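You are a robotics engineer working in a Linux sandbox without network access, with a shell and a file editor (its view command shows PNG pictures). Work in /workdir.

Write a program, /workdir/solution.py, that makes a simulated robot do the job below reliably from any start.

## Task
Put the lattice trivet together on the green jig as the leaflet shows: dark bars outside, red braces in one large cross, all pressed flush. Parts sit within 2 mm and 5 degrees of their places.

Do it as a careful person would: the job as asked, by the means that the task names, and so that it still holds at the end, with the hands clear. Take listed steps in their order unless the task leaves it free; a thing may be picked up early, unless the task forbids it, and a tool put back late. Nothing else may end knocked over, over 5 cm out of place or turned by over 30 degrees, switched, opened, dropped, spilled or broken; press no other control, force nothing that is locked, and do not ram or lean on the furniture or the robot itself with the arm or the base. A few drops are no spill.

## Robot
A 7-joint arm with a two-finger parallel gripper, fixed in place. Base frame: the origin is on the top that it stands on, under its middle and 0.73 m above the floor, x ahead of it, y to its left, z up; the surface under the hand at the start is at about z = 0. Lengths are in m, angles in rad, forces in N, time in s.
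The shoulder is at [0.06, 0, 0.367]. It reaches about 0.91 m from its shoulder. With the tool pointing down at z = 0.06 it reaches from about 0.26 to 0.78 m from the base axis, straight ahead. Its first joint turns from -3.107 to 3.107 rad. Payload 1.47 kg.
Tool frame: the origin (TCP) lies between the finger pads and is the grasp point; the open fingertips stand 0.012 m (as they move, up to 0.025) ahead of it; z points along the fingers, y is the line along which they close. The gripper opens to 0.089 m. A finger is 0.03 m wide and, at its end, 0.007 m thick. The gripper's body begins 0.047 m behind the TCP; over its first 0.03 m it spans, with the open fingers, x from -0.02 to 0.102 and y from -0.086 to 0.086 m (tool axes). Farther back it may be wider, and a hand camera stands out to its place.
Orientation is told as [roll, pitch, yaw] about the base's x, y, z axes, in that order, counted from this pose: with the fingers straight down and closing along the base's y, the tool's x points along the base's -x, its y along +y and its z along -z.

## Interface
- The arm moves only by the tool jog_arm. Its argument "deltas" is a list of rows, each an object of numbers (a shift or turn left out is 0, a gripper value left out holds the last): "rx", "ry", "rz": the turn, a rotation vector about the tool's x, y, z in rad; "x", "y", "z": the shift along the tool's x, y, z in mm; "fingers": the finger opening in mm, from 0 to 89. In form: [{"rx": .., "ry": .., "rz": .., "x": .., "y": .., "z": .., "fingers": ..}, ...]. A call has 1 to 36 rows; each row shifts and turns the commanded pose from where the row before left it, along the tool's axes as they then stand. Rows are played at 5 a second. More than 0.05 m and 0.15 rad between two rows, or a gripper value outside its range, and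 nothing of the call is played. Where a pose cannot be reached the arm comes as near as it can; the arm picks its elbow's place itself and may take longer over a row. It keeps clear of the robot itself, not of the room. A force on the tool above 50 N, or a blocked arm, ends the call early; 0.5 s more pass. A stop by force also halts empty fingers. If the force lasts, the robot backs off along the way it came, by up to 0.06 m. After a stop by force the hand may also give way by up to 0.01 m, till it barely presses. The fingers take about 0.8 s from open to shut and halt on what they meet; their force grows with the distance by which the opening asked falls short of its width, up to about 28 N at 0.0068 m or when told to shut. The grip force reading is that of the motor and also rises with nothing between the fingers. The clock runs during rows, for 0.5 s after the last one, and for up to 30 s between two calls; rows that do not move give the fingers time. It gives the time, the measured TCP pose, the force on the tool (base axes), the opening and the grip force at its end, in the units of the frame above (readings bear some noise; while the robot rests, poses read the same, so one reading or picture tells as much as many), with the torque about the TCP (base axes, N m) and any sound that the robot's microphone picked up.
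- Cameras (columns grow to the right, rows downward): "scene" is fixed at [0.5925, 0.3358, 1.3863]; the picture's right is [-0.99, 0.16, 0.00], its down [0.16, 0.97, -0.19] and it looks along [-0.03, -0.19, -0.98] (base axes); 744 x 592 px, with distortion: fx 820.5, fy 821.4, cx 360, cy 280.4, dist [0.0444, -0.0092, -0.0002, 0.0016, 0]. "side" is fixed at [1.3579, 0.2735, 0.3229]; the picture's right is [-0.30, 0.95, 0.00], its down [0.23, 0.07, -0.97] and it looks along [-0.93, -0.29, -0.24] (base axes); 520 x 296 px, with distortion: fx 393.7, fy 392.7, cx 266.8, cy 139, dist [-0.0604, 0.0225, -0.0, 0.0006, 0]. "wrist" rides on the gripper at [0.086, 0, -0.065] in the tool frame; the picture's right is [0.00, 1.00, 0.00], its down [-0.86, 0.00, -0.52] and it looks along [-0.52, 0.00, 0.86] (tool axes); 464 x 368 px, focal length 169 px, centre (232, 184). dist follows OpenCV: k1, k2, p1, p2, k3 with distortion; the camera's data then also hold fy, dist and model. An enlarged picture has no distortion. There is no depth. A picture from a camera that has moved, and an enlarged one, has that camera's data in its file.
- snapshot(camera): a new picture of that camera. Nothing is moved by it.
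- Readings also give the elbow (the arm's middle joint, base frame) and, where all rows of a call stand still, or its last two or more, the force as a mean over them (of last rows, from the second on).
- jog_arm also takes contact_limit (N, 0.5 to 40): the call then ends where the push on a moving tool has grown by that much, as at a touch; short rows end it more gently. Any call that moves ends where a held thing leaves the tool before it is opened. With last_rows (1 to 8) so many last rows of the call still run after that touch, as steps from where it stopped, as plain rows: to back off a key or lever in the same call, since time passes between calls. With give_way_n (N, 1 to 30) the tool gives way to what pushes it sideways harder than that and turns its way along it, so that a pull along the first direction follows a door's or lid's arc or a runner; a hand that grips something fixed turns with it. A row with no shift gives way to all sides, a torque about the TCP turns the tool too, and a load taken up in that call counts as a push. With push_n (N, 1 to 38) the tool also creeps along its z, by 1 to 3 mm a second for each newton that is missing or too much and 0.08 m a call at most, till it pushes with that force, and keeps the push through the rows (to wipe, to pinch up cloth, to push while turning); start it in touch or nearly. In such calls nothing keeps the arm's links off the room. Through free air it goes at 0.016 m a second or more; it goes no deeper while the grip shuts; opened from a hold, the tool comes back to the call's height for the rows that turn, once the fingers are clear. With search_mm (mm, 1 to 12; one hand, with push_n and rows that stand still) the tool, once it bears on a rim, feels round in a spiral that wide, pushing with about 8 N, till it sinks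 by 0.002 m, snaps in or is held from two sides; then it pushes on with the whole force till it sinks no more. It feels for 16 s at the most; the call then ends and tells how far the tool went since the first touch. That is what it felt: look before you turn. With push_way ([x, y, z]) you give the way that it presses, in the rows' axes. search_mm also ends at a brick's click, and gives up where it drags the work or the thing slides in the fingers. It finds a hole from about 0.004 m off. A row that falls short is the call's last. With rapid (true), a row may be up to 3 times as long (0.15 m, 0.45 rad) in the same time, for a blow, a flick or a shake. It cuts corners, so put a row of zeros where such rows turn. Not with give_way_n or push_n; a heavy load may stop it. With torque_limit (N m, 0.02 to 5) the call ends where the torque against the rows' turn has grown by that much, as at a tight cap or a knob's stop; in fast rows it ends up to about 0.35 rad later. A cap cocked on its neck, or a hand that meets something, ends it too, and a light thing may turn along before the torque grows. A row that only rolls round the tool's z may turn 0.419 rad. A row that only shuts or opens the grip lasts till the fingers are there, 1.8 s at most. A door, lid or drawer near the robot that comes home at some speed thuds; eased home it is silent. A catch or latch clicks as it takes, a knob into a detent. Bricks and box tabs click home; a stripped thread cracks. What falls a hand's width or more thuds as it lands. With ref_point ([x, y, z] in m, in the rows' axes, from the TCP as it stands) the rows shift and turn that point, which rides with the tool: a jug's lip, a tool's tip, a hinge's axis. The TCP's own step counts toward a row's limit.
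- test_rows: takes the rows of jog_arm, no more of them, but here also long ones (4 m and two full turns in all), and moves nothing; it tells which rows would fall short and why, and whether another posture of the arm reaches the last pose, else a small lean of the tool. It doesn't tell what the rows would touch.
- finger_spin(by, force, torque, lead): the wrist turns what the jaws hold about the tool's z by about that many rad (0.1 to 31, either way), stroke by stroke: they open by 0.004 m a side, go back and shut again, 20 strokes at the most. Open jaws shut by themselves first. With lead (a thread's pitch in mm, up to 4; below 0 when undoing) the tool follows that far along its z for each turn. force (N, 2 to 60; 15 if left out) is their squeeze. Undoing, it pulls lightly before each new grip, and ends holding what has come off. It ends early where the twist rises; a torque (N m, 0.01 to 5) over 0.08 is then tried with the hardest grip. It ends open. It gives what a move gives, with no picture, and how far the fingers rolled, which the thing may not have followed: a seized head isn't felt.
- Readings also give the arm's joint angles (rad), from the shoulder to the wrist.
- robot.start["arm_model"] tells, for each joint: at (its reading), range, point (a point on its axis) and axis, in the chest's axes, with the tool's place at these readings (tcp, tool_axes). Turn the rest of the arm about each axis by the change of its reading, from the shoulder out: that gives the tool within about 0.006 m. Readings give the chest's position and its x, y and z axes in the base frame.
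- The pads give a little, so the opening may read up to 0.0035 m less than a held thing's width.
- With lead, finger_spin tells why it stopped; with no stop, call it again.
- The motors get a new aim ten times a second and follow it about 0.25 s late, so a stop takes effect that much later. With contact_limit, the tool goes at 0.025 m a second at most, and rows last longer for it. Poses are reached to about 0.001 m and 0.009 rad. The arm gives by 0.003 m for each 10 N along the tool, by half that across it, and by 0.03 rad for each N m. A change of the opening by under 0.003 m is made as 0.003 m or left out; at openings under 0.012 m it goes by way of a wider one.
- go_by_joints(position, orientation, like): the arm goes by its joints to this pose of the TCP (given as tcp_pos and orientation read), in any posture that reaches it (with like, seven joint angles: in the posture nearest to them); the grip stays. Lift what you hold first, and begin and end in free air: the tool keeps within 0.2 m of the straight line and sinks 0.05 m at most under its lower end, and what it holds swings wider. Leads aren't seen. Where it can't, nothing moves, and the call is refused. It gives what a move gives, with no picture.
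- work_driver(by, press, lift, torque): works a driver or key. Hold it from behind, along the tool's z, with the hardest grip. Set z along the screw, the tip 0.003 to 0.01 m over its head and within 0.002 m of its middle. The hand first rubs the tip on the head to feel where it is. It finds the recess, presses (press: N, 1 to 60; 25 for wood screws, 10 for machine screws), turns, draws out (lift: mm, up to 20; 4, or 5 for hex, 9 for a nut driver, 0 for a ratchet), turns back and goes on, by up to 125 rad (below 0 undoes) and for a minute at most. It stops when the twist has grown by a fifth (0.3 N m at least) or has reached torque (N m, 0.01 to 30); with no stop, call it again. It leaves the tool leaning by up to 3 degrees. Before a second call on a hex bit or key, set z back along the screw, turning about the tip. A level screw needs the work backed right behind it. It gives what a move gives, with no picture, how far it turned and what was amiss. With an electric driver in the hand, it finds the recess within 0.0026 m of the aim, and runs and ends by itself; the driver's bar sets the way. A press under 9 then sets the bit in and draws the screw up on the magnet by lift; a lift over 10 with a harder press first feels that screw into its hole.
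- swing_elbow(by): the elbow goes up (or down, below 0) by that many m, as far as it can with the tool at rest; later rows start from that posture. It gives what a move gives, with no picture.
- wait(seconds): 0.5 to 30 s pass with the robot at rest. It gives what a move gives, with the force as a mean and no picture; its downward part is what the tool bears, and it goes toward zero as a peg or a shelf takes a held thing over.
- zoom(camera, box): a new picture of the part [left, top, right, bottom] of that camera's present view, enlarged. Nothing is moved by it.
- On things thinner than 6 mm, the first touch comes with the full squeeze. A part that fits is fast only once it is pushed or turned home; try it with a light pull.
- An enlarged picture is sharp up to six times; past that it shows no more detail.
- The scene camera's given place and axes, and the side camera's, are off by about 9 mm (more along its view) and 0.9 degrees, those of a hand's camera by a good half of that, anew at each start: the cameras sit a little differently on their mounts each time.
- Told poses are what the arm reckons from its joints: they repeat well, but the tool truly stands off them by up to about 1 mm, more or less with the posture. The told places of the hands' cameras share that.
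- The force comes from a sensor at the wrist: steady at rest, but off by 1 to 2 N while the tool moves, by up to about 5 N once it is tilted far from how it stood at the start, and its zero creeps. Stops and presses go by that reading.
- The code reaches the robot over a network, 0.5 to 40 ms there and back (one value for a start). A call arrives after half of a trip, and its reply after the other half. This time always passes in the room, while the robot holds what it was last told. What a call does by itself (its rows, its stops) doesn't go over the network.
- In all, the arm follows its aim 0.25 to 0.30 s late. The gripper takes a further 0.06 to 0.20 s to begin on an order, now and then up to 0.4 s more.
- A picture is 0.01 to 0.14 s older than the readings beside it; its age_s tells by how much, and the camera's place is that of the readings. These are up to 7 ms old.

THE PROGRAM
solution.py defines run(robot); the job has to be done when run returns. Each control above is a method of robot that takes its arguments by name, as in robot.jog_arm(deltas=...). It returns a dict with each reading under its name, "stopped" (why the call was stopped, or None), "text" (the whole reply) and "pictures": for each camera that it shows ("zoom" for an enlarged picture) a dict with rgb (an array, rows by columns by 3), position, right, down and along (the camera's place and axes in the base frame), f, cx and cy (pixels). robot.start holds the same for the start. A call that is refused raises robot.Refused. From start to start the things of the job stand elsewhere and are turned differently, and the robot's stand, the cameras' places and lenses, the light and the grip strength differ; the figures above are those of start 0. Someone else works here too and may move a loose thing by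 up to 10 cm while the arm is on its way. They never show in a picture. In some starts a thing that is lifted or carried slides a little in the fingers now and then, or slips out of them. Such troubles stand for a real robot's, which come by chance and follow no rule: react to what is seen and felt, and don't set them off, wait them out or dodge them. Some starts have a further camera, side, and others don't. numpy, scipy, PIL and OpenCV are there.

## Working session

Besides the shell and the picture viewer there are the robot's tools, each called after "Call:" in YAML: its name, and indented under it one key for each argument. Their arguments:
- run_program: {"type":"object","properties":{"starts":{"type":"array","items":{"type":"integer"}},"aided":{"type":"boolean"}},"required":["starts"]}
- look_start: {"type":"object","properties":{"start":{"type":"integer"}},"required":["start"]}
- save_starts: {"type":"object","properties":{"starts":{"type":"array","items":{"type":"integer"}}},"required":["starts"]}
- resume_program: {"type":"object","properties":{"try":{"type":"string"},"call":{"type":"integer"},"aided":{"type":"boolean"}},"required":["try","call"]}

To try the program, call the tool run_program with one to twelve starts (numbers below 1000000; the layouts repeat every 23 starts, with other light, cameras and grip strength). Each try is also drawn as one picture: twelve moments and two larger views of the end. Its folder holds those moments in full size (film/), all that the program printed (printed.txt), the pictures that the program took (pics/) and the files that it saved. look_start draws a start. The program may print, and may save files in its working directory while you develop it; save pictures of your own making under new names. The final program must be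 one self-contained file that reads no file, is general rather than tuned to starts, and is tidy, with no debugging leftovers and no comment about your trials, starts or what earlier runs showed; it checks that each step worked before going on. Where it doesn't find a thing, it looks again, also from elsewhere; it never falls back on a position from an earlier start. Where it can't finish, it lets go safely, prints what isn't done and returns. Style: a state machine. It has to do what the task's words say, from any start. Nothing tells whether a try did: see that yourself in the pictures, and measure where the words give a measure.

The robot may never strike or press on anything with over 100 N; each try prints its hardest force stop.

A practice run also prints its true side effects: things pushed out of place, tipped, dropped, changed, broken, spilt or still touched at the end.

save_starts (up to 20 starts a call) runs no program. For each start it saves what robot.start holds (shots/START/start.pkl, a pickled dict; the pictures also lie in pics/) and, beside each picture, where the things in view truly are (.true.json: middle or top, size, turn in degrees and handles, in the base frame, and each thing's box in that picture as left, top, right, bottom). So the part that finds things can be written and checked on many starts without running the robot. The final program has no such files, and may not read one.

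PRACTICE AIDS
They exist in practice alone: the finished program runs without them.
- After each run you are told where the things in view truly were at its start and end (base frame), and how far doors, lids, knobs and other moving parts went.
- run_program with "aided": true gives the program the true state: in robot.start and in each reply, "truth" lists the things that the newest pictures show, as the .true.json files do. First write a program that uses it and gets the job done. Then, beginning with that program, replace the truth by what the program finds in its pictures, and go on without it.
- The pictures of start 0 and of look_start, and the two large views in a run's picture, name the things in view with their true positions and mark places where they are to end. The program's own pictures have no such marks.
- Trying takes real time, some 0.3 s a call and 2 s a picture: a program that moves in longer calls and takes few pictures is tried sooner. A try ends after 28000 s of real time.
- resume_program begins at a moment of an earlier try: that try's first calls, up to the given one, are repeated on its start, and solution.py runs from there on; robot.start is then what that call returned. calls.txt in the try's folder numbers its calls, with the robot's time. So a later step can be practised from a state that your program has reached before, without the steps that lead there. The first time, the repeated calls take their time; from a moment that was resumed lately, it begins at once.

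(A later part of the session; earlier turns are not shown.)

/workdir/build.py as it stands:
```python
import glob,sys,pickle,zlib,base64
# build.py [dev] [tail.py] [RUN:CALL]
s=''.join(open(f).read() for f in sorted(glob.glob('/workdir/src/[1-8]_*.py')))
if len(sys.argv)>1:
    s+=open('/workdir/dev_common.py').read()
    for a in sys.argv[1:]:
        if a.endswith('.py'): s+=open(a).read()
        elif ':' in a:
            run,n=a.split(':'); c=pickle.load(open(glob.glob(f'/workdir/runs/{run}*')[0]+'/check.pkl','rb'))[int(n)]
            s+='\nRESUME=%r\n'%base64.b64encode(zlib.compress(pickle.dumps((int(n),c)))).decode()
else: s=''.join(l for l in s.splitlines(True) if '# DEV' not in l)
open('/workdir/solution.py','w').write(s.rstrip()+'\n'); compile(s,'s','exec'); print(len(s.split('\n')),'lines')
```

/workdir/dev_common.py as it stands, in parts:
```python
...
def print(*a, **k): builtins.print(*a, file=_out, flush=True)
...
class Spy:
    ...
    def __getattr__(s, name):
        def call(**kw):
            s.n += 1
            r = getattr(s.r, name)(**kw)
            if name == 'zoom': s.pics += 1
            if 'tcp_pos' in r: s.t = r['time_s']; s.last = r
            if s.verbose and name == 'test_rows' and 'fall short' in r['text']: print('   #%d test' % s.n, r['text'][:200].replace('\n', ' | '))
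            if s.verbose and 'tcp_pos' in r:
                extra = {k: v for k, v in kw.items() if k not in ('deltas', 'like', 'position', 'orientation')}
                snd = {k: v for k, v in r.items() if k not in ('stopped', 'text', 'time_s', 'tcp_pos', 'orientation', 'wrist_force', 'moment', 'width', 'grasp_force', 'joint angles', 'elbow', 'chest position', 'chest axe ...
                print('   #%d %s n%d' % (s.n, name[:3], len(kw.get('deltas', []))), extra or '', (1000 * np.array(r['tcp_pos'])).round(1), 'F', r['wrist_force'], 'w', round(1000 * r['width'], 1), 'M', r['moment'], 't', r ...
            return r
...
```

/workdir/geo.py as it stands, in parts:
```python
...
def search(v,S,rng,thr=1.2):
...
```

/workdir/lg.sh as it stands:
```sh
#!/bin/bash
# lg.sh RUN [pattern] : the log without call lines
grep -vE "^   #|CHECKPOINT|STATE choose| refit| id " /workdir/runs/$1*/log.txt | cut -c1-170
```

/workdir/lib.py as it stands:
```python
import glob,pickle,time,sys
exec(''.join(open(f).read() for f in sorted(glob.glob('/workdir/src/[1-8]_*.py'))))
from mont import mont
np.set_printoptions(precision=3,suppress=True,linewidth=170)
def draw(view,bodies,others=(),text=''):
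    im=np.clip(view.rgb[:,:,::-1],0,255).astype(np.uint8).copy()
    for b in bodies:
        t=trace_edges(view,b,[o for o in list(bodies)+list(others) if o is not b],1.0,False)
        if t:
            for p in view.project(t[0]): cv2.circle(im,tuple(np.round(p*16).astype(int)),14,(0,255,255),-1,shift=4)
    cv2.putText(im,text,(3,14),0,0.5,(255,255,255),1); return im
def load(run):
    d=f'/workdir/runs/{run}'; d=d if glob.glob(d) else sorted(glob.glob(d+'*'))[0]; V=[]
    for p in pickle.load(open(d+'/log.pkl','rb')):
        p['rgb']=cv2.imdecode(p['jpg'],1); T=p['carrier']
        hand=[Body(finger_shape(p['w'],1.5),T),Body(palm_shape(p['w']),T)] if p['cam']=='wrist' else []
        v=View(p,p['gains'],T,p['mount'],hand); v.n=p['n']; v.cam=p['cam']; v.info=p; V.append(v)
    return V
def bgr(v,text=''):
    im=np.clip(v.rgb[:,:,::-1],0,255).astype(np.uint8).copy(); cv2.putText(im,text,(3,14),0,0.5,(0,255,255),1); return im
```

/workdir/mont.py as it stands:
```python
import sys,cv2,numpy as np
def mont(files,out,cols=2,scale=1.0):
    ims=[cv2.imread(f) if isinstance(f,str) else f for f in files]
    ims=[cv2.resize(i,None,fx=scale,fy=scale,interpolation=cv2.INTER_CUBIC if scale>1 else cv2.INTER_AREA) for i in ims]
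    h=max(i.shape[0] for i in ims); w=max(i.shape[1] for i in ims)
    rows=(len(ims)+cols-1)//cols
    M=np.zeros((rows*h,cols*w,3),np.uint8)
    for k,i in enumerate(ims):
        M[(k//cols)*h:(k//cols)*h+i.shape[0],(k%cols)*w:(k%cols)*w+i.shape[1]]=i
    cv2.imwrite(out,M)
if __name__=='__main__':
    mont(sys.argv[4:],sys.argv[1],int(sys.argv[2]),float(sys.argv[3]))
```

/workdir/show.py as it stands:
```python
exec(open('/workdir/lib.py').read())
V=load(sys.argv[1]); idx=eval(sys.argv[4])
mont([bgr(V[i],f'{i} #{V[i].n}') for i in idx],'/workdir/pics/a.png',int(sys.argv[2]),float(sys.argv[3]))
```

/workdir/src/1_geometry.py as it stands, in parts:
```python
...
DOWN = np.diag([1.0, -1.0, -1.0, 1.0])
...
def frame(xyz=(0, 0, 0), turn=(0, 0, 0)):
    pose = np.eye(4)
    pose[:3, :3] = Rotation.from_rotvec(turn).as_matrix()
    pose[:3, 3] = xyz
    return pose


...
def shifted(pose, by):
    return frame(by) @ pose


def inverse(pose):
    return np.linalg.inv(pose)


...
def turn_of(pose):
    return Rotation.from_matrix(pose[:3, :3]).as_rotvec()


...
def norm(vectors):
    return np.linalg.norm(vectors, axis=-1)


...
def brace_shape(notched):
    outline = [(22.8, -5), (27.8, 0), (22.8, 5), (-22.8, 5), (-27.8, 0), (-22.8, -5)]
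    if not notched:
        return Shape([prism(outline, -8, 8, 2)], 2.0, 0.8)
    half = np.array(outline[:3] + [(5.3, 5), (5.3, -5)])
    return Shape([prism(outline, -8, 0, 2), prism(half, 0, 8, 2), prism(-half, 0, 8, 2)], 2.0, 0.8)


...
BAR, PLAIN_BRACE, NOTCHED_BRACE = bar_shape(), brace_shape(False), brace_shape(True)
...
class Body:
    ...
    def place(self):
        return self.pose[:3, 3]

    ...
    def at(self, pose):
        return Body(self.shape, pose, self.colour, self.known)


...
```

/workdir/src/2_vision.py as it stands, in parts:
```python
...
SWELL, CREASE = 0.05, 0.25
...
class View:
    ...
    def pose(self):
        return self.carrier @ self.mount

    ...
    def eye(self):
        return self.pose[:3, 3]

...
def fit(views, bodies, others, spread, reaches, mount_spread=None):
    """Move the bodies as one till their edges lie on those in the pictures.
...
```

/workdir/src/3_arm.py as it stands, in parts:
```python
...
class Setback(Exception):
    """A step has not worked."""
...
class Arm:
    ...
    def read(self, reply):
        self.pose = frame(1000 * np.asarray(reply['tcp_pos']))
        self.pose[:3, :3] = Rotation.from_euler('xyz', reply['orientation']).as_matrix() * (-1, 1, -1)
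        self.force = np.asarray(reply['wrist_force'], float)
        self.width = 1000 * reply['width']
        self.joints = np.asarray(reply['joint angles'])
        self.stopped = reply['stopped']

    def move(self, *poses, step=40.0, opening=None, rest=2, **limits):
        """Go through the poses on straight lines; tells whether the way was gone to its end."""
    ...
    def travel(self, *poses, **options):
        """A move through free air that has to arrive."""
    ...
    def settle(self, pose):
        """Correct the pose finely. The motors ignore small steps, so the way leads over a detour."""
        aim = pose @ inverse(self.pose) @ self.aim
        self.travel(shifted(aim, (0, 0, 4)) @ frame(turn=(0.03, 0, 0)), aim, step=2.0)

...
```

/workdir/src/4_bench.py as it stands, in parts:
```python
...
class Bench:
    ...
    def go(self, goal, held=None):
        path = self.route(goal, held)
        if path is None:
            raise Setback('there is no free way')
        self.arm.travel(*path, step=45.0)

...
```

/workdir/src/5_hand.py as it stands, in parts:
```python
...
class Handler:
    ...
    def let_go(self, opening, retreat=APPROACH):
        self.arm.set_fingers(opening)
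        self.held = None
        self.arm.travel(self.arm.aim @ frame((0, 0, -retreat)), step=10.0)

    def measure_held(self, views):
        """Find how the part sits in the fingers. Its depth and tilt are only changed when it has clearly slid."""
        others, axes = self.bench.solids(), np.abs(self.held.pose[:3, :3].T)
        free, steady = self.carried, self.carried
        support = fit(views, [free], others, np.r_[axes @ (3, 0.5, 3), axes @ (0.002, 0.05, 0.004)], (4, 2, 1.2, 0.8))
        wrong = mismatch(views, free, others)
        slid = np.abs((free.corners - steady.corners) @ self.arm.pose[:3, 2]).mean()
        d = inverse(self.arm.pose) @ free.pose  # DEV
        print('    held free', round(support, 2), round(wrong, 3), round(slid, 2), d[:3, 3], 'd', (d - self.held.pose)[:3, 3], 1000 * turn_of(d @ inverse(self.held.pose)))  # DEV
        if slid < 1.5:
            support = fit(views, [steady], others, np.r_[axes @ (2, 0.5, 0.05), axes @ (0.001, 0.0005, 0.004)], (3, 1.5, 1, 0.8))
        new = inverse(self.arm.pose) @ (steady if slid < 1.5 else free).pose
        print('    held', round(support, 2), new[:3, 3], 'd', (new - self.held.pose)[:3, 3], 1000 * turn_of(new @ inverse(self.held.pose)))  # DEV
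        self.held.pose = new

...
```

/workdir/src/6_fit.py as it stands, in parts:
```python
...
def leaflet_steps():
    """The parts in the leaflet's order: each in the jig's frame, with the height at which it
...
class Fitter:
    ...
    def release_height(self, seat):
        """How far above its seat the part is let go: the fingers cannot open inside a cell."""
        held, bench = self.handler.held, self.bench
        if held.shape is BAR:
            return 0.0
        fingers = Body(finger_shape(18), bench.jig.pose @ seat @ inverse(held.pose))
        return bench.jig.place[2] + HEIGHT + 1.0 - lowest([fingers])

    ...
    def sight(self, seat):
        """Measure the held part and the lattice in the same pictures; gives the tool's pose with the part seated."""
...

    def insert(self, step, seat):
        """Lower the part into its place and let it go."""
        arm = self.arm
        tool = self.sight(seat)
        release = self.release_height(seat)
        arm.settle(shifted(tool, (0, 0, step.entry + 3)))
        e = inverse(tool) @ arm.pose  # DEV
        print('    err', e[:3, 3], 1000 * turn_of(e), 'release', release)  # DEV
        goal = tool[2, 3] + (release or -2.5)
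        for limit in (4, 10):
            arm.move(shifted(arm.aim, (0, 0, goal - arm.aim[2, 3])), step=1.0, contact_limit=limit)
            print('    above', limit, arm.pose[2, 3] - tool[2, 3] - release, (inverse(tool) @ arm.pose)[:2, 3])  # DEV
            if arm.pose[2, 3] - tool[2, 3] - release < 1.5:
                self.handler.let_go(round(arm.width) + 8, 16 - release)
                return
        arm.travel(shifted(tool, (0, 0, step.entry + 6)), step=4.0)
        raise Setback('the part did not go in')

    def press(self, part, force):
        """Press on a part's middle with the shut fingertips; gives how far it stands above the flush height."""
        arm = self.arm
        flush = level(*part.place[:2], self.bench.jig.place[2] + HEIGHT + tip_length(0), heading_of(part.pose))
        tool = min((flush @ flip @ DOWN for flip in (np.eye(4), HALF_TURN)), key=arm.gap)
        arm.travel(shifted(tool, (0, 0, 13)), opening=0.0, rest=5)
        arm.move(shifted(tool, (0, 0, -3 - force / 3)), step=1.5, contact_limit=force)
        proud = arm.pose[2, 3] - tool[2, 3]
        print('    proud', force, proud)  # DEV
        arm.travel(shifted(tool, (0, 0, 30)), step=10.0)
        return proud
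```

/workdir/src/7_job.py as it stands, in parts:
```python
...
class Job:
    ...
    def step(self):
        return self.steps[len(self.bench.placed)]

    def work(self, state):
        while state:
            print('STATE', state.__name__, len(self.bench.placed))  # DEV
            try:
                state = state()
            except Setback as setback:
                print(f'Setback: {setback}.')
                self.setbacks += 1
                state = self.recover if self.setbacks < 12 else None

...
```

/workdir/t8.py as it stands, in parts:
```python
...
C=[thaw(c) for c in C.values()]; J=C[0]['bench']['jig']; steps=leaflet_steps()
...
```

```bash
cd /workdir && sed -i 's/(27.8, 0)/(27.75, 0)/; s/(-27.8, 0)/(-27.75, 0)/' src/1_geometry.py && cat >> lib.py <<'EOF'
SH=globals()
def thaw(o):
    if isinstance(o, tuple) and o and o[0] in ('@shape','@body'): return SH[o[1]] if o[0] == '@shape' else Body(thaw(o[1]), *o[2:])
    if isinstance(o, list): return [thaw(x) for x in o]
    if isinstance(o, dict): return {k: thaw(x) for k, x in o.items()}
    return o
def rundir(run): return sorted(glob.glob(f'/workdir/runs/{run}*'))[0]
def checks(run): return {n:thaw(c) for n,c in pickle.load(open(rundir(run)+'/check.pkl','rb')).items()}
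EOF
cat > t9.py <<'EOF'
exec(open('lib.py').read())
if len(sys.argv)>1: SWELL,CREASE=map(float,sys.argv[1:3])
steps=leaflet_steps(); allr=[]
for run in ('013_start7','013_start9','013_start10'):
    V=load(run); C=checks(run); J=list(C.values())[0]['bench']['jig']; n=0; k=0; cnt=0; prev=''
    for line in open(rundir(run)+'/log.txt'):
        if line.startswith('   #'): n=int(line.split()[0][1:])
        if line.startswith('STATE'): prev=line.split()[1]; k=int(line.split()[2])
        if 'held free' in line:
            a=[np.array(x.split(),float) for x in re.findall(r'\[(.*?)\]',line)]
            if prev=='take': prior=a[0]-a[1]; cnt=0
            cnt+=1
            if cnt>2: continue
            G=[v for v in V if n<v.n<=n+(2 if prev=='take' else 3)]; T=G[0].carrier
            placed=[s.part.at(J.pose@s.part.pose) for s in steps[:k]]
            p=Body(BAR,T@frame(prior)@(DOWN if k<4 else np.eye(4)),steps[k].part.colour)
            s=fit(G,[p],[J]+placed,np.r_[3,.5,3,.002,.05,.004],(4,2,1.2,0.8)); h=inverse(T)@p.pose
            r=np.r_[h[:3,3]-prior,1000*h[2,0]]; allr.append(r)
            if len(sys.argv)<2: print(run[4:],k,prev[:4],p.colour[0],round(s,2),r)
print(np.mean(allr,0),np.std(allr,0))
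EOF
python3 t9.py; for a in "0.001 0.25" "0.15 0.25" "0.05 0.02" "0.05 1"; do python3 t9.py $a; done
```

```text
start7 0 take d 0.68 [ 0.375  0.06   0.218 -1.162]
start7 0 inse d 0.84 [ 0.316  0.054  0.18  -3.839]
start7 1 take d 0.89 [-0.868  0.042  0.648  5.544]
start7 1 inse d 0.86 [-0.516  0.024  1.221 13.554]
start7 2 take l 0.8 [0.094 0.051 0.698 8.113]
start7 2 inse l 0.92 [ 0.326  0.039  1.247 12.533]
start7 3 take l 0.92 [-0.47   0.019  1.208  8.949]
start7 3 inse l 0.94 [-0.391  0.003  1.202  8.643]
start7 4 take d 0.99 [ 0.028  0.081  0.025 -3.128]
start7 4 inse d 0.98 [ 0.043  0.071  0.107 -2.085]
start7 5 take d 1.0 [ 0.124  0.024  0.847 -1.746]
start7 5 inse d 0.96 [-0.022  0.001  0.312 -7.653]
start7 6 take l 0.99 [ 0.243  0.001  1.148 -4.316]
start7 6 inse l 0.99 [ 0.274 -0.006  1.173 -4.059]
start9 0 take d 0.82 [-0.105 -0.341 -0.345  1.741]
start9 0 inse d 0.87 [ 0.177 -0.295  0.252  9.985]
start9 1 take d 0.75 [ 0.06   0.161  2.607 16.677]
start9 1 inse d 0.85 [  0.423   0.189   0.764 133.212]
start9 2 take l 0.76 [-0.21  -0.317 -0.425 -7.3  ]
start9 2 inse l 0.76 [ -0.316  -0.277  -0.823 -10.86 ]
start9 2 take l 0.82 [ 0.142 -0.26   1.327  5.975]
start9 2 inse l 0.72 [-0.267 -0.232  0.278 -6.426]
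start9 2 take l 0.77 [ 0.213 -0.235  1.688  1.129]
start9 2 inse l 0.74 [-0.134 -0.23   0.707 -7.222]
start10 0 take d 0.95 [-0.182  0.191  0.233  9.252]
start10 0 inse d 0.72 [-0.445  0.081 -2.482 28.642]
start10 1 take d 0.91 [-0.078  0.208  0.05   0.224]
start10 1 inse d 0.93 [-0.101  0.198  0.145  1.375]
start10 2 take l 0.94 [0.036 0.295 1.39  5.674]
start10 2 inse l 0.94 [0.308 0.313 1.09  3.138]
[-0.031 -0.003  0.556  7.152] [ 0.302  0.183  0.897 24.875]
[ 0.115 -0.005  0.61   8.641] [ 0.487  0.181  0.742 25.885]
[-0.094  0.01   0.84   4.168] [ 0.361  0.2    1.654 11.642]
[-0.067 -0.004  0.559  5.624] [ 0.333  0.186  0.983 19.131]
[ 0.099 -0.008  0.301  4.978] [ 0.517  0.179  0.695 25.194]
```

```bash
cd /workdir && python3 - <<'EOF'
s=open('src/3_arm.py').read()
s=s.replace("self.force = np.asarray(reply['wrist_force'], float)","self.force = np.asarray(reply.get('mean force', reply['wrist_force']), float)\n        self.moment = np.asarray(reply['moment'], float)")
open('src/3_arm.py','w').write(s)
s=open('src/5_hand.py').read()
s=s.replace("if slid < 1.5:","if slid < 2.2:").replace("steady if slid < 1.5","steady if slid < 2.2")
open('src/5_hand.py','w').write(s)
s=open('src/6_fit.py').read()
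old=s[s.index("    def insert(self, step, seat):"):s.index("    def press(self")]
new='''    def insert(self, step, seat):
        """Lower the part into its place and let it go."""
        arm = self.arm
        tool = self.sight(seat)
        release = self.release_height(seat)
        arm.settle(shifted(tool, (0, 0, step.entry + 3)))
        e = inverse(tool) @ arm.pose  # DEV
        print('    err', e[:3, 3], 1000 * turn_of(e), 'release', release)  # DEV
        if not self.feel_in(tool[2, 3] + release, 0.0 if release else 2.5):
            arm.travel(shifted(tool, (0, 0, step.entry + 6)), step=4.0)
            raise Setback('the part did not go in')
        self.handler.let_go(round(arm.width) + 8, 16 - release)

    def feel_in(self, goal, overshoot):
        """Lower the tool to a height. Where the part bears on a rim, go the way that the rim pushes it,
        or else try beside that place."""
        arm = self.arm
        first, zero, m0 = arm.aim, arm.force, arm.moment
        beside = [(0.8, 0), (-0.8, 0), (0, 0.7), (0, -0.7), (1.6, 0), (-1.6, 0)]
        for _ in range(10):
            arm.move(shifted(arm.aim, (0, 0, goal - overshoot - arm.aim[2, 3])), step=1.0, contact_limit=4)
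            touch = arm.pose[2, 3]
            print('    above', touch - goal, (inverse(first) @ arm.pose)[:2, 3], (inverse(first) @ arm.aim)[:2, 3])  # DEV
            if touch - goal < 1.3:
                return True
            arm.move(shifted(arm.aim, (0, 0, -2)), step=1.0, rest=3)
            push = (arm.force - zero) * (1, 1, 0)
            print('      push', arm.pose[2, 3] - goal, (inverse(first) @ arm.pose)[:2, 3], (arm.force - zero) @ first[:3, :3], (arm.moment - m0) @ first[:3, :3])  # DEV
            if norm(push) > 0.8:
                aside = shifted(arm.aim, push / norm(push) * min(0.9, 0.3 + 0.2 * norm(push)))
            elif arm.pose[2, 3] < touch - 1.4:
                continue
            elif beside:
                aside = first @ frame((*beside.pop(0), 0))
            else:
                break
            aside = shifted(aside, (0, 0, touch + 1.5 - aside[2, 3]))
            arm.move(shifted(arm.aim, (0, 0, 3)), aside, step=3.0, rest=0)
        return False

'''
s=s.replace(old,new)
open('src/6_fit.py','w').write(s)
s=open('src/7_job.py').read()
s=s.replace("self.setbacks < 12","self.setbacks < 7")
open('src/7_job.py','w').write(s)
s=open('dev_common.py').read()
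s=s.replace("and 'joints allow' not in k}","and 'joints allow' not in k and 'stopped in' not in k}").replace("(r['stopped'] or '')[:110]","(r['stopped'] or '').replace('the force on the tool changed by as much as was asked; the commanded pose now lies on the row\\'s line, as far along as the tool got', 'touch')")
open('dev_common.py','w').write(s)
EOF
python3 build.py dev
```

```text
1452 lines
```

Call:
run_program:
  starts: [7,9,10]

```text
start 7: the program ran to its end; ended at 622 s after 430 calls; force stops 0; side effects: none; picture: runs/015_start7/film.png
truly, at the start (base frame, m): 
truly, at the end (base frame, m): dark lattice bar middle [0.4, -0.376, 0.02], turned -180.0 degrees; dark lattice bar middle [0.322, -0.298, 0.02], turned -90.0 degrees; pale lattice bar middle [0.4, -0.324, 0.02], turned -180.0 degrees; pale lattice bar middle [0.374, -0.298, 0.02], turned -90.0 degrees; pale lattice bar middle [0.4, -0.272, 0.02], turned 0.0 degrees; pale lattice bar middle [0.426, -0.298, 0.02], turned -90.0 degrees; dark lattice bar middle [0.4, -0.22, 0.02], turned 0.0 degrees; dark lattice bar middle [0.478, -0.298, 0.02], turned -90.0 degrees; corner brace middle [0.348, -0.351, 0.02], turned 45.0 degrees; corner brace middle [0.453, -0.35, 0.02], turned -45.0 degrees; corner brace middle [0.452, -0.246, 0.02], turned 45.0 degrees; corner brace middle [0.348, -0.246, 0.02], turned -45.0 degrees; notched centre brace middle [0.4, -0.298, 0.02], turned 45.0 degrees; notched centre brace middle [0.4, -0.298, 0.02], turned 135.0 degrees; leaflet middle [0.371, -0.616, 0.133], turned -175.0 degrees
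placed 14 real 702 cpu 44 calls 430 pics 149 t 621

start 9: the program ran to its end; ended at 647 s after 443 calls; force stops 0; side effects: none; picture: runs/015_start9/film.png
truly, at the start (base frame, m): 
truly, at the end (base frame, m): dark lattice bar middle [0.3, -0.336, 0.02], turned 135.0 degrees; dark lattice bar middle [0.3, -0.226, 0.02], turned 45.0 degrees; pale lattice bar middle [0.337, -0.299, 0.02], turned 135.0 degrees; pale lattice bar middle [0.337, -0.263, 0.02], turned -135.0 degrees; pale lattice bar middle [0.374, -0.263, 0.02], turned -45.0 degrees; pale lattice bar middle [0.374, -0.299, 0.02], turned -135.0 degrees; dark lattice bar middle [0.41, -0.226, 0.02], turned -45.0 degrees; dark lattice bar middle [0.41, -0.336, 0.02], turned -135.0 degrees; corner brace middle [0.429, -0.281, 0.02], turned 0.0 degrees; corner brace middle [0.356, -0.208, 0.02], turned 89.0 degrees; corner brace middle [0.355, -0.355, 0.02], turned -89.0 degrees; corner brace middle [0.281, -0.281, 0.02], turned 0.0 degrees; notched centre brace middle [0.355, -0.281, 0.02], turned 0.0 degrees; notched centre brace middle [0.355, -0.281, 0.02], turned 90.0 degrees; leaflet middle [0.116, -0.484, 0.133], turned 135.0 degrees
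placed 14 real 756 cpu 39 calls 443 pics 149 t 647

start 10: the program ran to its end; ended at 533 s after 376 calls; force stops 0; side effects: none; picture: runs/015_start10/film.png
truly, at the start (base frame, m): 
truly, at the end (base frame, m): dark lattice bar middle [0.4, -0.376, 0.02], turned 180.0 degrees; dark lattice bar middle [0.322, -0.298, 0.02], turned -90.0 degrees; pale lattice bar middle [0.4, -0.324, 0.02], turned -180.0 degrees; pale lattice bar middle [0.374, -0.298, 0.02], turned -90.0 degrees; pale lattice bar middle [0.4, -0.272, 0.02], turned 0.0 degrees; pale lattice bar middle [0.426, -0.298, 0.02], turned -90.0 degrees; dark lattice bar middle [0.4, -0.22, 0.02], turned -180.0 degrees; dark lattice bar middle [0.478, -0.298, 0.02], turned -90.0 degrees; corner brace middle [0.453, -0.35, 0.02], turned 135.0 degrees; corner brace middle [0.451, -0.246, 0.02], turned 45.0 degrees; corner brace middle [0.348, -0.247, 0.02], turned -45.0 degrees; corner brace middle [0.803, -0.368, 0.008], turned -117.0 degrees; notched centre brace middle [0.4, -0.298, 0.02], turned 45.0 degrees; notched centre brace middle [0.4, -0.298, 0.02], turned 135.0 degrees
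placed 13 real 615 cpu 33 calls 376 pics 132 t 532
```

View /workdir/runs/015_start7/film.png

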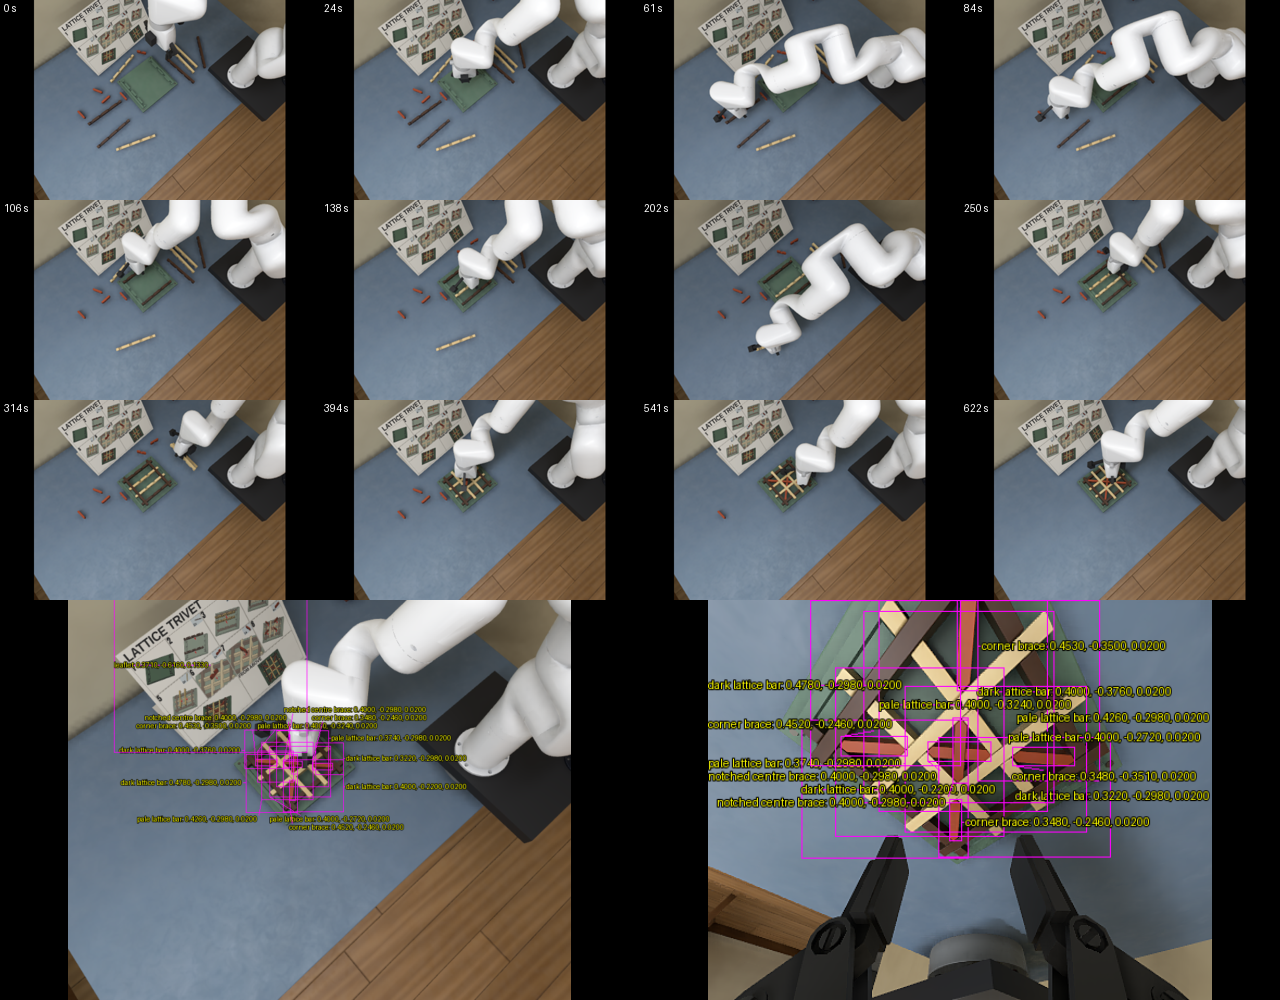

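```bash
cd /workdir && for s in 7 9 10; do echo == $s; ./lg.sh 015_start$s | grep -E "above|push|proud|Setback|NO|DROP|down" | sed 's/\([0-9]\.[0-9][0-9]\)[0-9]*/\1/g' | awk '{ if ($1=="above") printf "a%.1f ", $2; else if ($1=="proud") printf "| p%.1f\n", $3; else print $0 }' | tr -s ' ' | cut -c1-150; done
```

```text
== 7
a0.0 | p0.1
a0.1 | p0.3
a3.7 push 1.94 [ 1.25 -0.80] [ 0.34 -1.07 -0.67] [-0. 0.05 -0.01]
a0.1 | p0.1
a0.1 | p-0.1
a0.2 | p0.1
a13.8 push 12.11 [-0.94 -0.13 ] [-0.14 -0.16 -0.02] [-0.02 0.05 -0.01]
a0.0 | p-0.1
a0.2 | p-0.1
a0.1 | p-0.2
a0.6 | p-0.1
a0.4 | p-0.1
a-0.2 | p-0.3
a8.0 push 6.44 [ 0.83 -0.11] [ 0.05 0.04 -0.06 ] [-0.01 0. 0.01 ]
a0.0 | p-0.0
a1.3 push -1.18 [-0.01 -0.25] [ 0.08 -0.14 -0.25] [ 0.01 -0.04 0. ]
a0.8 | p-0.1
STATE set_down 13
 down 0.69
a-0.3 | p0.1
== 9
a-0.1 | p-0.1
a-0.1 | p-0.2
a0.8 | p-0.0
a0.5 | p0.1
a-0.4 | p-0.1
a-0.3 | p-0.1
a7.4 push 5.12 [0.27 0.53] [-0.25 -1.21 -3.05] [-0.02 -0.00 -0. ]
a0.7 | p-0.1
STATE set_down 7
 down 0.61
a0.2 | p-0.1
a0.2 | p-0.2
a0.5 | p-0.1
a0.4 | p-0.0
a0.8 | p-0.3
STATE set_down 12
 down 0.37
a-0.2 | p-0.2
STATE set_down 13
 down 0.41
a-0.7 | p-0.2
== 10
a-0.6 | p0.1
a-0.3 | p-0.1
a3.7 push 1.44 [ 0.91 -0.61] [-0.21 -1.19 -0.83] [ 0.02 -0.01 -0.02]
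a3.4 push 1.44 [ 0.81 -0.61] [ 0.03 -0.22 -0.05] [-0.01 0.02 -0.01]
a-0.2 | p0.0
a0.3 | p0.2
a0.2 | p-0.1
a-0.0 | p0.1
a0.1 | p0.0
a-0.0 | p0.1
a0.5 | p-0.1
a0.8 | p-0.1
a0.8 | p-0.1
a-0.1 | p0.1
a3.3 push 1.34 [-0.98 -0.95] [-0.88 -0.38 -0.4 ] [ 0.02 -0.02 0.00]
a0.5 | p0.1
NO GRASP [ 803.14 -367.81 7.64] 1.10
```

Call:
run_program:
  starts: [24,25,26,27,28,29,31,34,46]

```text
start 24: the program ran to its end; ended at 626 s after 441 calls; force stops 0; side effects: none; picture: runs/016_start24/film.png
truly, at the start (base frame, m): 
truly, at the end (base frame, m): dark lattice bar middle [0.3, -0.376, 0.02], turned -180.0 degrees; dark lattice bar middle [0.222, -0.298, 0.02], turned -90.0 degrees; pale lattice bar middle [0.3, -0.324, 0.02], turned -180.0 degrees; pale lattice bar middle [0.274, -0.298, 0.02], turned -90.0 degrees; pale lattice bar middle [0.3, -0.272, 0.02], turned 180.0 degrees; pale lattice bar middle [0.326, -0.298, 0.02], turned -90.0 degrees; dark lattice bar middle [0.3, -0.22, 0.02], turned 0.0 degrees; dark lattice bar middle [0.378, -0.298, 0.02], turned -90.0 degrees; corner brace middle [0.352, -0.246, 0.02], turned -135.0 degrees; corner brace middle [0.247, -0.246, 0.02], turned -45.0 degrees; corner brace middle [0.248, -0.35, 0.02], turned 45.0 degrees; corner brace middle [0.351, -0.35, 0.02], turned -45.0 degrees; notched centre brace middle [0.3, -0.298, 0.02], turned 45.0 degrees; notched centre brace middle [0.3, -0.298, 0.02], turned -45.0 degrees; leaflet middle [0.302, -0.622, 0.133], turned 178.0 degrees
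placed 14 real 791 cpu 37 calls 441 pics 158 t 626

start 25: the program ran to its end; ended at 274 s after 211 calls; force stops 0; side effects: none; picture: runs/016_start25/film.png
truly, at the start (base frame, m): 
truly, at the end (base frame, m): 
placed 5 real 346 cpu 27 calls 211 pics 94 t 273

start 26: the program ran to its end; ended at 515 s after 686 calls; force stops 0; side effects: none; picture: runs/016_start26/film.png
truly, at the start (base frame, m): 
truly, at the end (base frame, m): dark lattice bar middle [0.5, -0.076, 0.02], turned 180.0 degrees; dark lattice bar middle [0.422, 0.002, 0.02], turned 90.0 degrees; pale lattice bar middle [0.5, -0.024, 0.02], turned 0.0 degrees; pale lattice bar middle [0.474, 0.002, 0.02], turned -90.0 degrees; pale lattice bar middle [0.5, 0.028, 0.02], turned -180.0 degrees; pale lattice bar middle [0.526, 0.002, 0.02], turned -90.0 degrees; dark lattice bar middle [0.5, 0.08, 0.02], turned 180.0 degrees; dark lattice bar middle [0.578, 0.002, 0.02], turned -90.0 degrees; corner brace middle [0.685, 0.076, 0.008], turned -155.0 degrees; corner brace middle [0.737, 0.196, 0.008], turned -165.0 degrees; corner brace middle [0.741, -0.099, 0.008], turned 12.0 degrees; corner brace middle [0.799, -0.202, 0.008], turned 26.0 degrees; notched centre brace middle [0.5, 0.002, 0.02], turned -135.0 degrees; notched centre brace middle [0.5, 0.002, 0.02], turned 135.0 degrees; leaflet middle [0.464, -0.331, 0.133], turned 179.0 degrees
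placed 10 real 739 cpu 35 calls 686 pics 133 t 510

start 27: the program ran to its end; ended at 138 s after 106 calls; force stops 0; side effects: none; picture: runs/016_start27/film.png
truly, at the start (base frame, m): 
truly, at the end (base frame, m): 
placed 1 real 153 cpu 10 calls 106 pics 50 t 138

start 28: the program ran to its end; ended at 664 s after 451 calls; force stops 0; side effects: none; picture: runs/016_start28/film.png
truly, at the start (base frame, m): 
truly, at the end (base frame, m): dark lattice bar middle [0.376, -0.4, 0.02], turned -90.0 degrees; dark lattice bar middle [0.298, -0.322, 0.02], turned 0.0 degrees; pale lattice bar middle [0.272, -0.4, 0.02], turned 90.0 degrees; pale lattice bar middle [0.298, -0.374, 0.02], turned 0.0 degrees; pale lattice bar middle [0.324, -0.4, 0.02], turned -90.0 degrees; pale lattice bar middle [0.298, -0.426, 0.02], turned 0.0 degrees; dark lattice bar middle [0.22, -0.4, 0.02], turned -90.0 degrees; dark lattice bar middle [0.298, -0.478, 0.02], turned -180.0 degrees; corner brace middle [0.35, -0.348, 0.02], turned 45.0 degrees; corner brace middle [0.247, -0.348, 0.02], turned 135.0 degrees; corner brace middle [0.35, -0.452, 0.02], turned -44.0 degrees; corner brace middle [0.247, -0.452, 0.02], turned -135.0 degrees; notched centre brace middle [0.298, -0.4, 0.02], turned 136.0 degrees; notched centre brace middle [0.298, -0.4, 0.02], turned -136.0 degrees; leaflet middle [0.608, -0.521, 0.133], turned -88.0 degrees
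placed 14 real 788 cpu 40 calls 451 pics 155 t 663

start 29: the program ran to its end; ended at 313 s after 802 calls; force stops 0; side effects: none; picture: runs/016_start29/film.png
truly, at the start (base frame, m): 
truly, at the end (base frame, m): 
placed 5 real 643 cpu 30 calls 802 pics 94 t 297

start 31: the program ran to its end; ended at 735 s after 512 calls; force stops 0; side effects: none; picture: runs/016_start31/film.png
truly, at the start (base frame, m): 
truly, at the end (base frame, m): dark lattice bar middle [0.5, 0.08, 0.02], turned 0.0 degrees; dark lattice bar middle [0.422, 0.002, 0.02], turned -90.0 degrees; pale lattice bar middle [0.5, 0.028, 0.02], turned -180.0 degrees; pale lattice bar middle [0.474, 0.002, 0.02], turned 90.0 degrees; pale lattice bar middle [0.5, -0.024, 0.02], turned 180.0 degrees; pale lattice bar middle [0.526, 0.002, 0.02], turned -90.0 degrees; dark lattice bar middle [0.5, -0.076, 0.02], turned 0.0 degrees; dark lattice bar middle [0.578, 0.002, 0.02], turned -90.0 degrees; corner brace middle [0.552, 0.054, 0.02], turned 46.0 degrees; corner brace middle [0.552, -0.05, 0.02], turned 135.0 degrees; corner brace middle [0.448, 0.054, 0.02], turned 135.0 degrees; corner brace middle [0.447, -0.05, 0.02], turned 45.0 degrees; notched centre brace middle [0.5, 0.002, 0.02], turned -135.0 degrees; notched centre brace middle [0.5, 0.002, 0.02], turned 134.0 degrees; leaflet middle [0.459, -0.327, 0.133], turned -178.0 degrees
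placed 14 real 917 cpu 44 calls 512 pics 166 t 735

start 34: the program ran to its end; ended at 387 s after 308 calls; force stops 0; side effects: none; picture: runs/016_start34/film.png
truly, at the start (base frame, m): 
truly, at the end (base frame, m): 
placed 7 real 502 cpu 28 calls 308 pics 131 t 387

start 46: the program ran to its end; ended at 498 s after 390 calls; force stops 0; side effects: kumiko low1 is still touched; picture: runs/016_start46/film.png
truly, at the start (base frame, m): 
truly, at the end (base frame, m): 
placed 3 real 679 cpu 22 calls 390 pics 94 t 498
```

```bash
cd /workdir && cat > sm.py <<'EOF'
import sys,glob,re
for d in sorted(glob.glob('/workdir/runs/'+sys.argv[1]+'*')):
    out=[]; n=0
    for l in open(d+'/log.txt'):
        w=l.split()
        if not w: continue
        if l.startswith('   #'):
            n=w[0]
            if 'stopped' in l and 'touch' not in l and ' test ' not in l: out.append('\n  %s <%s>'%(n,l[l.index('stopped'):].strip()[:110]))
            m=re.search(r"'(sound[^']*|heard[^']*)': (.*?)[,}]",l)
            if m: out.append('(%s)'%m.group(2))
        elif w[0]=='STATE':
            if w[1]=='take': out.append('T'+w[2])
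            elif w[1] not in ('choose','insert','press','recover','inspect','calibrate'): out.append(w[1])
        elif w[0]=='push': out.append('push')
        elif w[0]=='proud' and abs(float(w[2]))>0.5: out.append('PROUD%.1f'%float(w[2]))
        elif w[0]=='held' and w[1]=='free' and (float(w[4])>2.2 or float(w[3])>0.15): out.append('SLID(%s %s %s %s)'%(n,w[2],w[3],w[4]))
        elif not l.startswith(' ') and w[0] not in ('CHECKPOINT',): out.append('\n  %s [%s]'%(n,l.strip()[:110]))
    print(d.split('/')[-1],' '.join(out))
EOF
python3 sm.py 016
```

```text
016_start24 survey T0 push T1 push push T2 push T3 T4 T5 PROUD-0.6 T6 T7 
  #239 [Setback: the part is not where it was.] survey T7 T8 SLID(#292 0.87 0.193 2.0) PROUD-0.7 T9 SLID(#324 0.92 0.333 0.35) T10 
  #343 <stopped in row 6: the held thing left the tool; the commanded pose is now the measured one> 
  #343 [Setback: the arm did not arrive (stopped in row 6: the held thing left the tool; the commanded pose is now the] 
  #343 [DROPPED] survey T10 PROUD-0.6 T11 SLID(#377 1.0 0.189 0.3) PROUD-0.7 T12 
  #408 [Setback: the corner brace is not in sight.] survey T13 SLID(#428 0.95 0.271 0.14) PROUD-0.7 finish 
  #440 [placed 14 real 791 cpu 37 calls 441 pics 158 t 626]
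016_start25 survey T0 SLID(#51 0.85 0.19 0.35) SLID(#55 0.85 0.154 0.27) T1 push T2 T3 T4 T5 
  #211 [NO GRASP [ 789.149 -401.522    7.942] 1.1495405562152088] 
  #211 [placed 5 real 346 cpu 27 calls 211 pics 94 t 273]
016_start26 survey T0 T1 push T2 T3 set_down T3 T4 T5 set_down T5 T6 T7 T8 T9 set_down T9 T10 
  #686 [NO GRASP [683.78   75.167   7.153] 0.4332971825409214] 
  #686 [placed 10 real 739 cpu 35 calls 686 pics 133 t 510]
016_start27 survey T0 T1 PROUD3.3 PROUD3.1 
  #103 [NOT FLUSH] 
  #103 [placed 1 real 153 cpu 10 calls 106 pics 50 t 138]
016_start28 survey T0 
  #45 [Setback: the part is not where it was.] survey T0 SLID(#70 0.82 0.19 0.15) T1 SLID(#93 0.85 0.157 0.25) SLID(#97 0.81 0.152 0.32) T2 T3 T4 T5 set_down T5 T6 push push T7 T8 push T9 set_down T9 SLID(#344 0.98 0.349 0.02) SLID(#347 0.9 0.274 1.53) T10 SLID(#366 0.91 0.265 0.16) T11 SLID(#390 0.72 0.199 0.35) push T12 SLID(#412 0.96 0.248 0.56) SLID(#415 0.96 0.289 0.6) T13 SLID(#438 0.95 0.291 0.99) finish 
  #450 [placed 14 real 788 cpu 40 calls 451 pics 155 t 663]
016_start29 survey T0 SLID(#55 0.83 0.168 0.14) T1 T2 
  #111 [Setback: the part is not where it was.] survey T2 T3 T4 set_down T4 T5 
  #802 [NO GRASP [ 647.719 -449.372    7.789] 0.4445249823904091] 
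  #802 [placed 5 real 643 cpu 30 calls 802 pics 94 t 297]
016_start31 survey T0 push T1 push push T2 PROUD-0.5 T3 T4 PROUD-0.6 T5 
  #196 <stopped in row 9: the arm was blocked (arm near the robot's body); the commanded pose is now the measured one > 
  #196 [Setback: the arm did not arrive (stopped in row 9: the arm was blocked (arm near the robot's body); the comman] survey T5 set_down SLID(#214 1.0 0.011 6.72) T5 push T6 push push push push push push push push push push 
  #292 [Setback: the part did not go in.] push T7 
  #309 [Setback: the part is not where it was.] survey T7 push T8 T9 T10 T11 T12 T13 SLID(#478 1.0 0.248 0.33) set_down SLID(#481 1.0 0.252 1.35) T13 push PROUD-0.5 finish 
  #511 [placed 14 real 917 cpu 44 calls 512 pics 166 t 735]
016_start34 survey T0 T1 T2 push T3 T4 push T5 set_down T5 T6 
  #240 <stopped in row 9: the held thing left the tool; the commanded pose is now the measured one> 
  #240 [Setback: the arm did not arrive (stopped in row 9: the held thing left the tool; the commanded pose is now the] 
  #240 [DROPPED] survey T6 push PROUD-0.9 
  #275 [Setback: the upper light bar is not in sight.] survey 
  #280 [Setback: the upper light bar is not in sight.] survey 
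  #286 [Setback: the upper light bar is not in sight.] survey 
  #292 [Setback: the upper light bar is not in sight.] survey 
  #298 [Setback: the upper light bar is not in sight.] survey 
  #304 [Setback: the upper light bar is not in sight.] 
  #304 [placed 7 real 502 cpu 28 calls 308 pics 131 t 387]
016_start46 survey T0 T1 T2 push T3 
  #135 <stopped in row 9: the held thing left the tool; the commanded pose is now the measured one {'mean force': [0.0> 
  #135 [Setback: the arm did not arrive (stopped in row 9: the held thing left the tool; the commanded pose is now the] 
  #135 [DROPPED] survey T3 SLID(#170 0.81 0.015 2.81) push push push push push push push push push push 
  #205 [Setback: the part did not go in.] push push push push push push push push push push 
  #242 [Setback: the part did not go in.] push push push push push push push push push push 
  #279 [Setback: the part did not go in.] push push push push push push push push push push 
  #316 [Setback: the part did not go in.] push push push push push push push push push push 
  #353 [Setback: the part did not go in.] push push push push push push push push push push 
  #390 [Setback: the part did not go in.] 
  #390 [placed 3 real 679 cpu 22 calls 390 pics 94 t 498]
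```

```bash
cd /workdir && grep -A32 "STATE take 1" runs/016_start27/log.txt | cut -c1-170; python3 show.py 016_start27 4 0.8 "[-12,-11,-8,-7,-6,-5,-3,-2]"
```

```text
STATE take 1
   #79 jog n18  [ 756.9 -110.2   64.7] F [-0.3, 0.1, -0.2] w 23.9 M [-0.02, -0.07, -0.01] t 100.1  {'mean force': [-0.11, 0.12, -0.21]}
    grasp [705.249  -0.158  30.07    0.228   0.      0.   ] 24 [-52.      0.     23.065]
    refit dark 0.95 0.001 [ 0.197 -0.064 -0.231]
   #82 jog n12  [ 757.5 -110.9   45. ] F [-0.1, 0.3, 0.0] w 23.9 M [-0.02, -0.02, -0.01] t 103.3  {'mean force': [-0.07, 0.19, -0.13]}
   #83 jog n10 {'contact_limit': 6} [ 757.4 -110.9   29.4] F [0.0, 0.3, -0.2] w 23.9 M [-0.04, -0.01, -0.01] t 105.9  {'mean force': [-0.06, 0.37, -0.06]}
   #84 jog n1  [ 757.4 -110.9   29.3] F [-0.2, 0.4, 0.0] w 12.0 M [-0.05, -0.03, -0.01] t 107.1  {'mean force': [-0.12, 0.36, -0.03]}
   #85 jog n8  [ 757.5 -110.7   65. ] F [-0.1, 0.4, -0.3] w 12.0 M [-0.05, -0.01, -0.02] t 109.3  {'mean force': [-0.12, 0.31, -0.22]}
    held free 0.73 0.01 1.02 [48.626 -0.353 22.256] d [-2.616 -0.353 -0.269] [ 0.021 15.22  -8.42 ]
    held 0.92 [51.122 -0.375 22.523] d [-0.12  -0.375 -0.002] [-0.014 -0.021 -7.674]
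STATE insert 1
   #89 jog n21  [447.1  80.3  53.2] F [-0.4, 0.5, -0.2] w 12.0 M [-0.05, -0.04, 0.0] t 114.3  {'mean force': [-0.05, 0.4, -0.42]}
    held free 0.72 0.025 1.17 [47.491 -0.281 22.675] d [-3.632  0.094  0.152] [ 0.158 17.396  0.057]
    held 0.71 [49.172 -0.293 22.522] d [-1.95   0.082 -0.002] [ 0.001  0.02  -0.147]
    lattice 0.68 [1.068 0.173 0.123] [0.15  0.021 0.365]
   #93 jog n7  [451.1  79.9  51.5] F [-0.4, 0.2, -0.3] w 12.0 M [-0.01, -0.06, -0.01] t 116.9  {'mean force': [-0.18, 0.34, -0.34]}
    err [ 0.281  0.174 -9.369] [ 1.877  0.936 -0.567] release 0.0
   #94 jog n15 {'contact_limit': 4} [450.8  79.7  42.9] F [-0.2, 0.3, 1.0] w 12.0 M [-0.04, -0.04, 0.0] t 119.9 stopped in row 13: touch 
    above 0.7696954453304485 [-0.766 -0.05 ] [0.006 0.042]
   #95 jog n4  [450.9  79.7  42.9] F [0.1, 0.3, 0.0] w 20.3 M [-0.04, 0.02, -0.01] t 121.5  {'mean force': [-0.15, 0.35, 0.12]}
   #96 jog n4  [451.4  79.8  59.1] F [0.0, 0.6, -0.2] w 20.3 M [-0.08, -0.02, -0.01] t 122.9  {'mean force': [-0.28, 0.4, -0.06]}
STATE press 1
   #97 jog n7  [498.3  80.   64.3] F [-0.3, 0.1, -0.1] w 0.0 M [-0.01, -0.05, -0.01] t 124.9  {'mean force': [-0.13, 0.25, -0.18]}
   #98 jog n16 {'contact_limit': 12} [499.1  80.   55.1] F [-0.3, 0.2, 0.6] w 0.0 M [-0.04, -0.04, -0.01] t 127.9 stopped in row 12: touch 
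    proud 12 3.2947161047321742
   #99 jog n5  [498.8  80.   81.7] F [-0.3, 0.3, -0.4] w 0.0 M [-0.02, -0.06, -0.02] t 129.5  {'mean force': [-0.28, 0.3, -0.2]}
   #100 jog n6  [498.1  80.3  64.5] F [-0.2, 0.3, -0.1] w 0.0 M [-0.05, -0.04, -0.01] t 131.3  {'mean force': [-0.12, 0.4, -0.29]}
   #101 jog n19 {'contact_limit': 28} [498.6  80.4  54.9] F [-0.8, 0.3, 1.4] w 0.0 M [-0.05, -0.03, 0.0] t 134.9 stopped in row 16: touch 
    proud 28 3.0947161047321714
   #102 jog n5  [498.5  80.   81.3] F [-0.3, 0.3, -0.4] w 0.0 M [-0.05, -0.06, -0.02] t 136.5  {'mean force': [-0.27, 0.22, -0.31]}
   #103 jog n4  [498.6  80.   81.2] F [-0.3, 0.4, -0.3] w 23.9 M [-0.06, -0.06, -0.01] t 138.3  {'mean force': [-0.23, 0.3, -0.41]}
NOT FLUSH
placed 1 real 153 cpu 10 calls 106 pics 50 t 138
```

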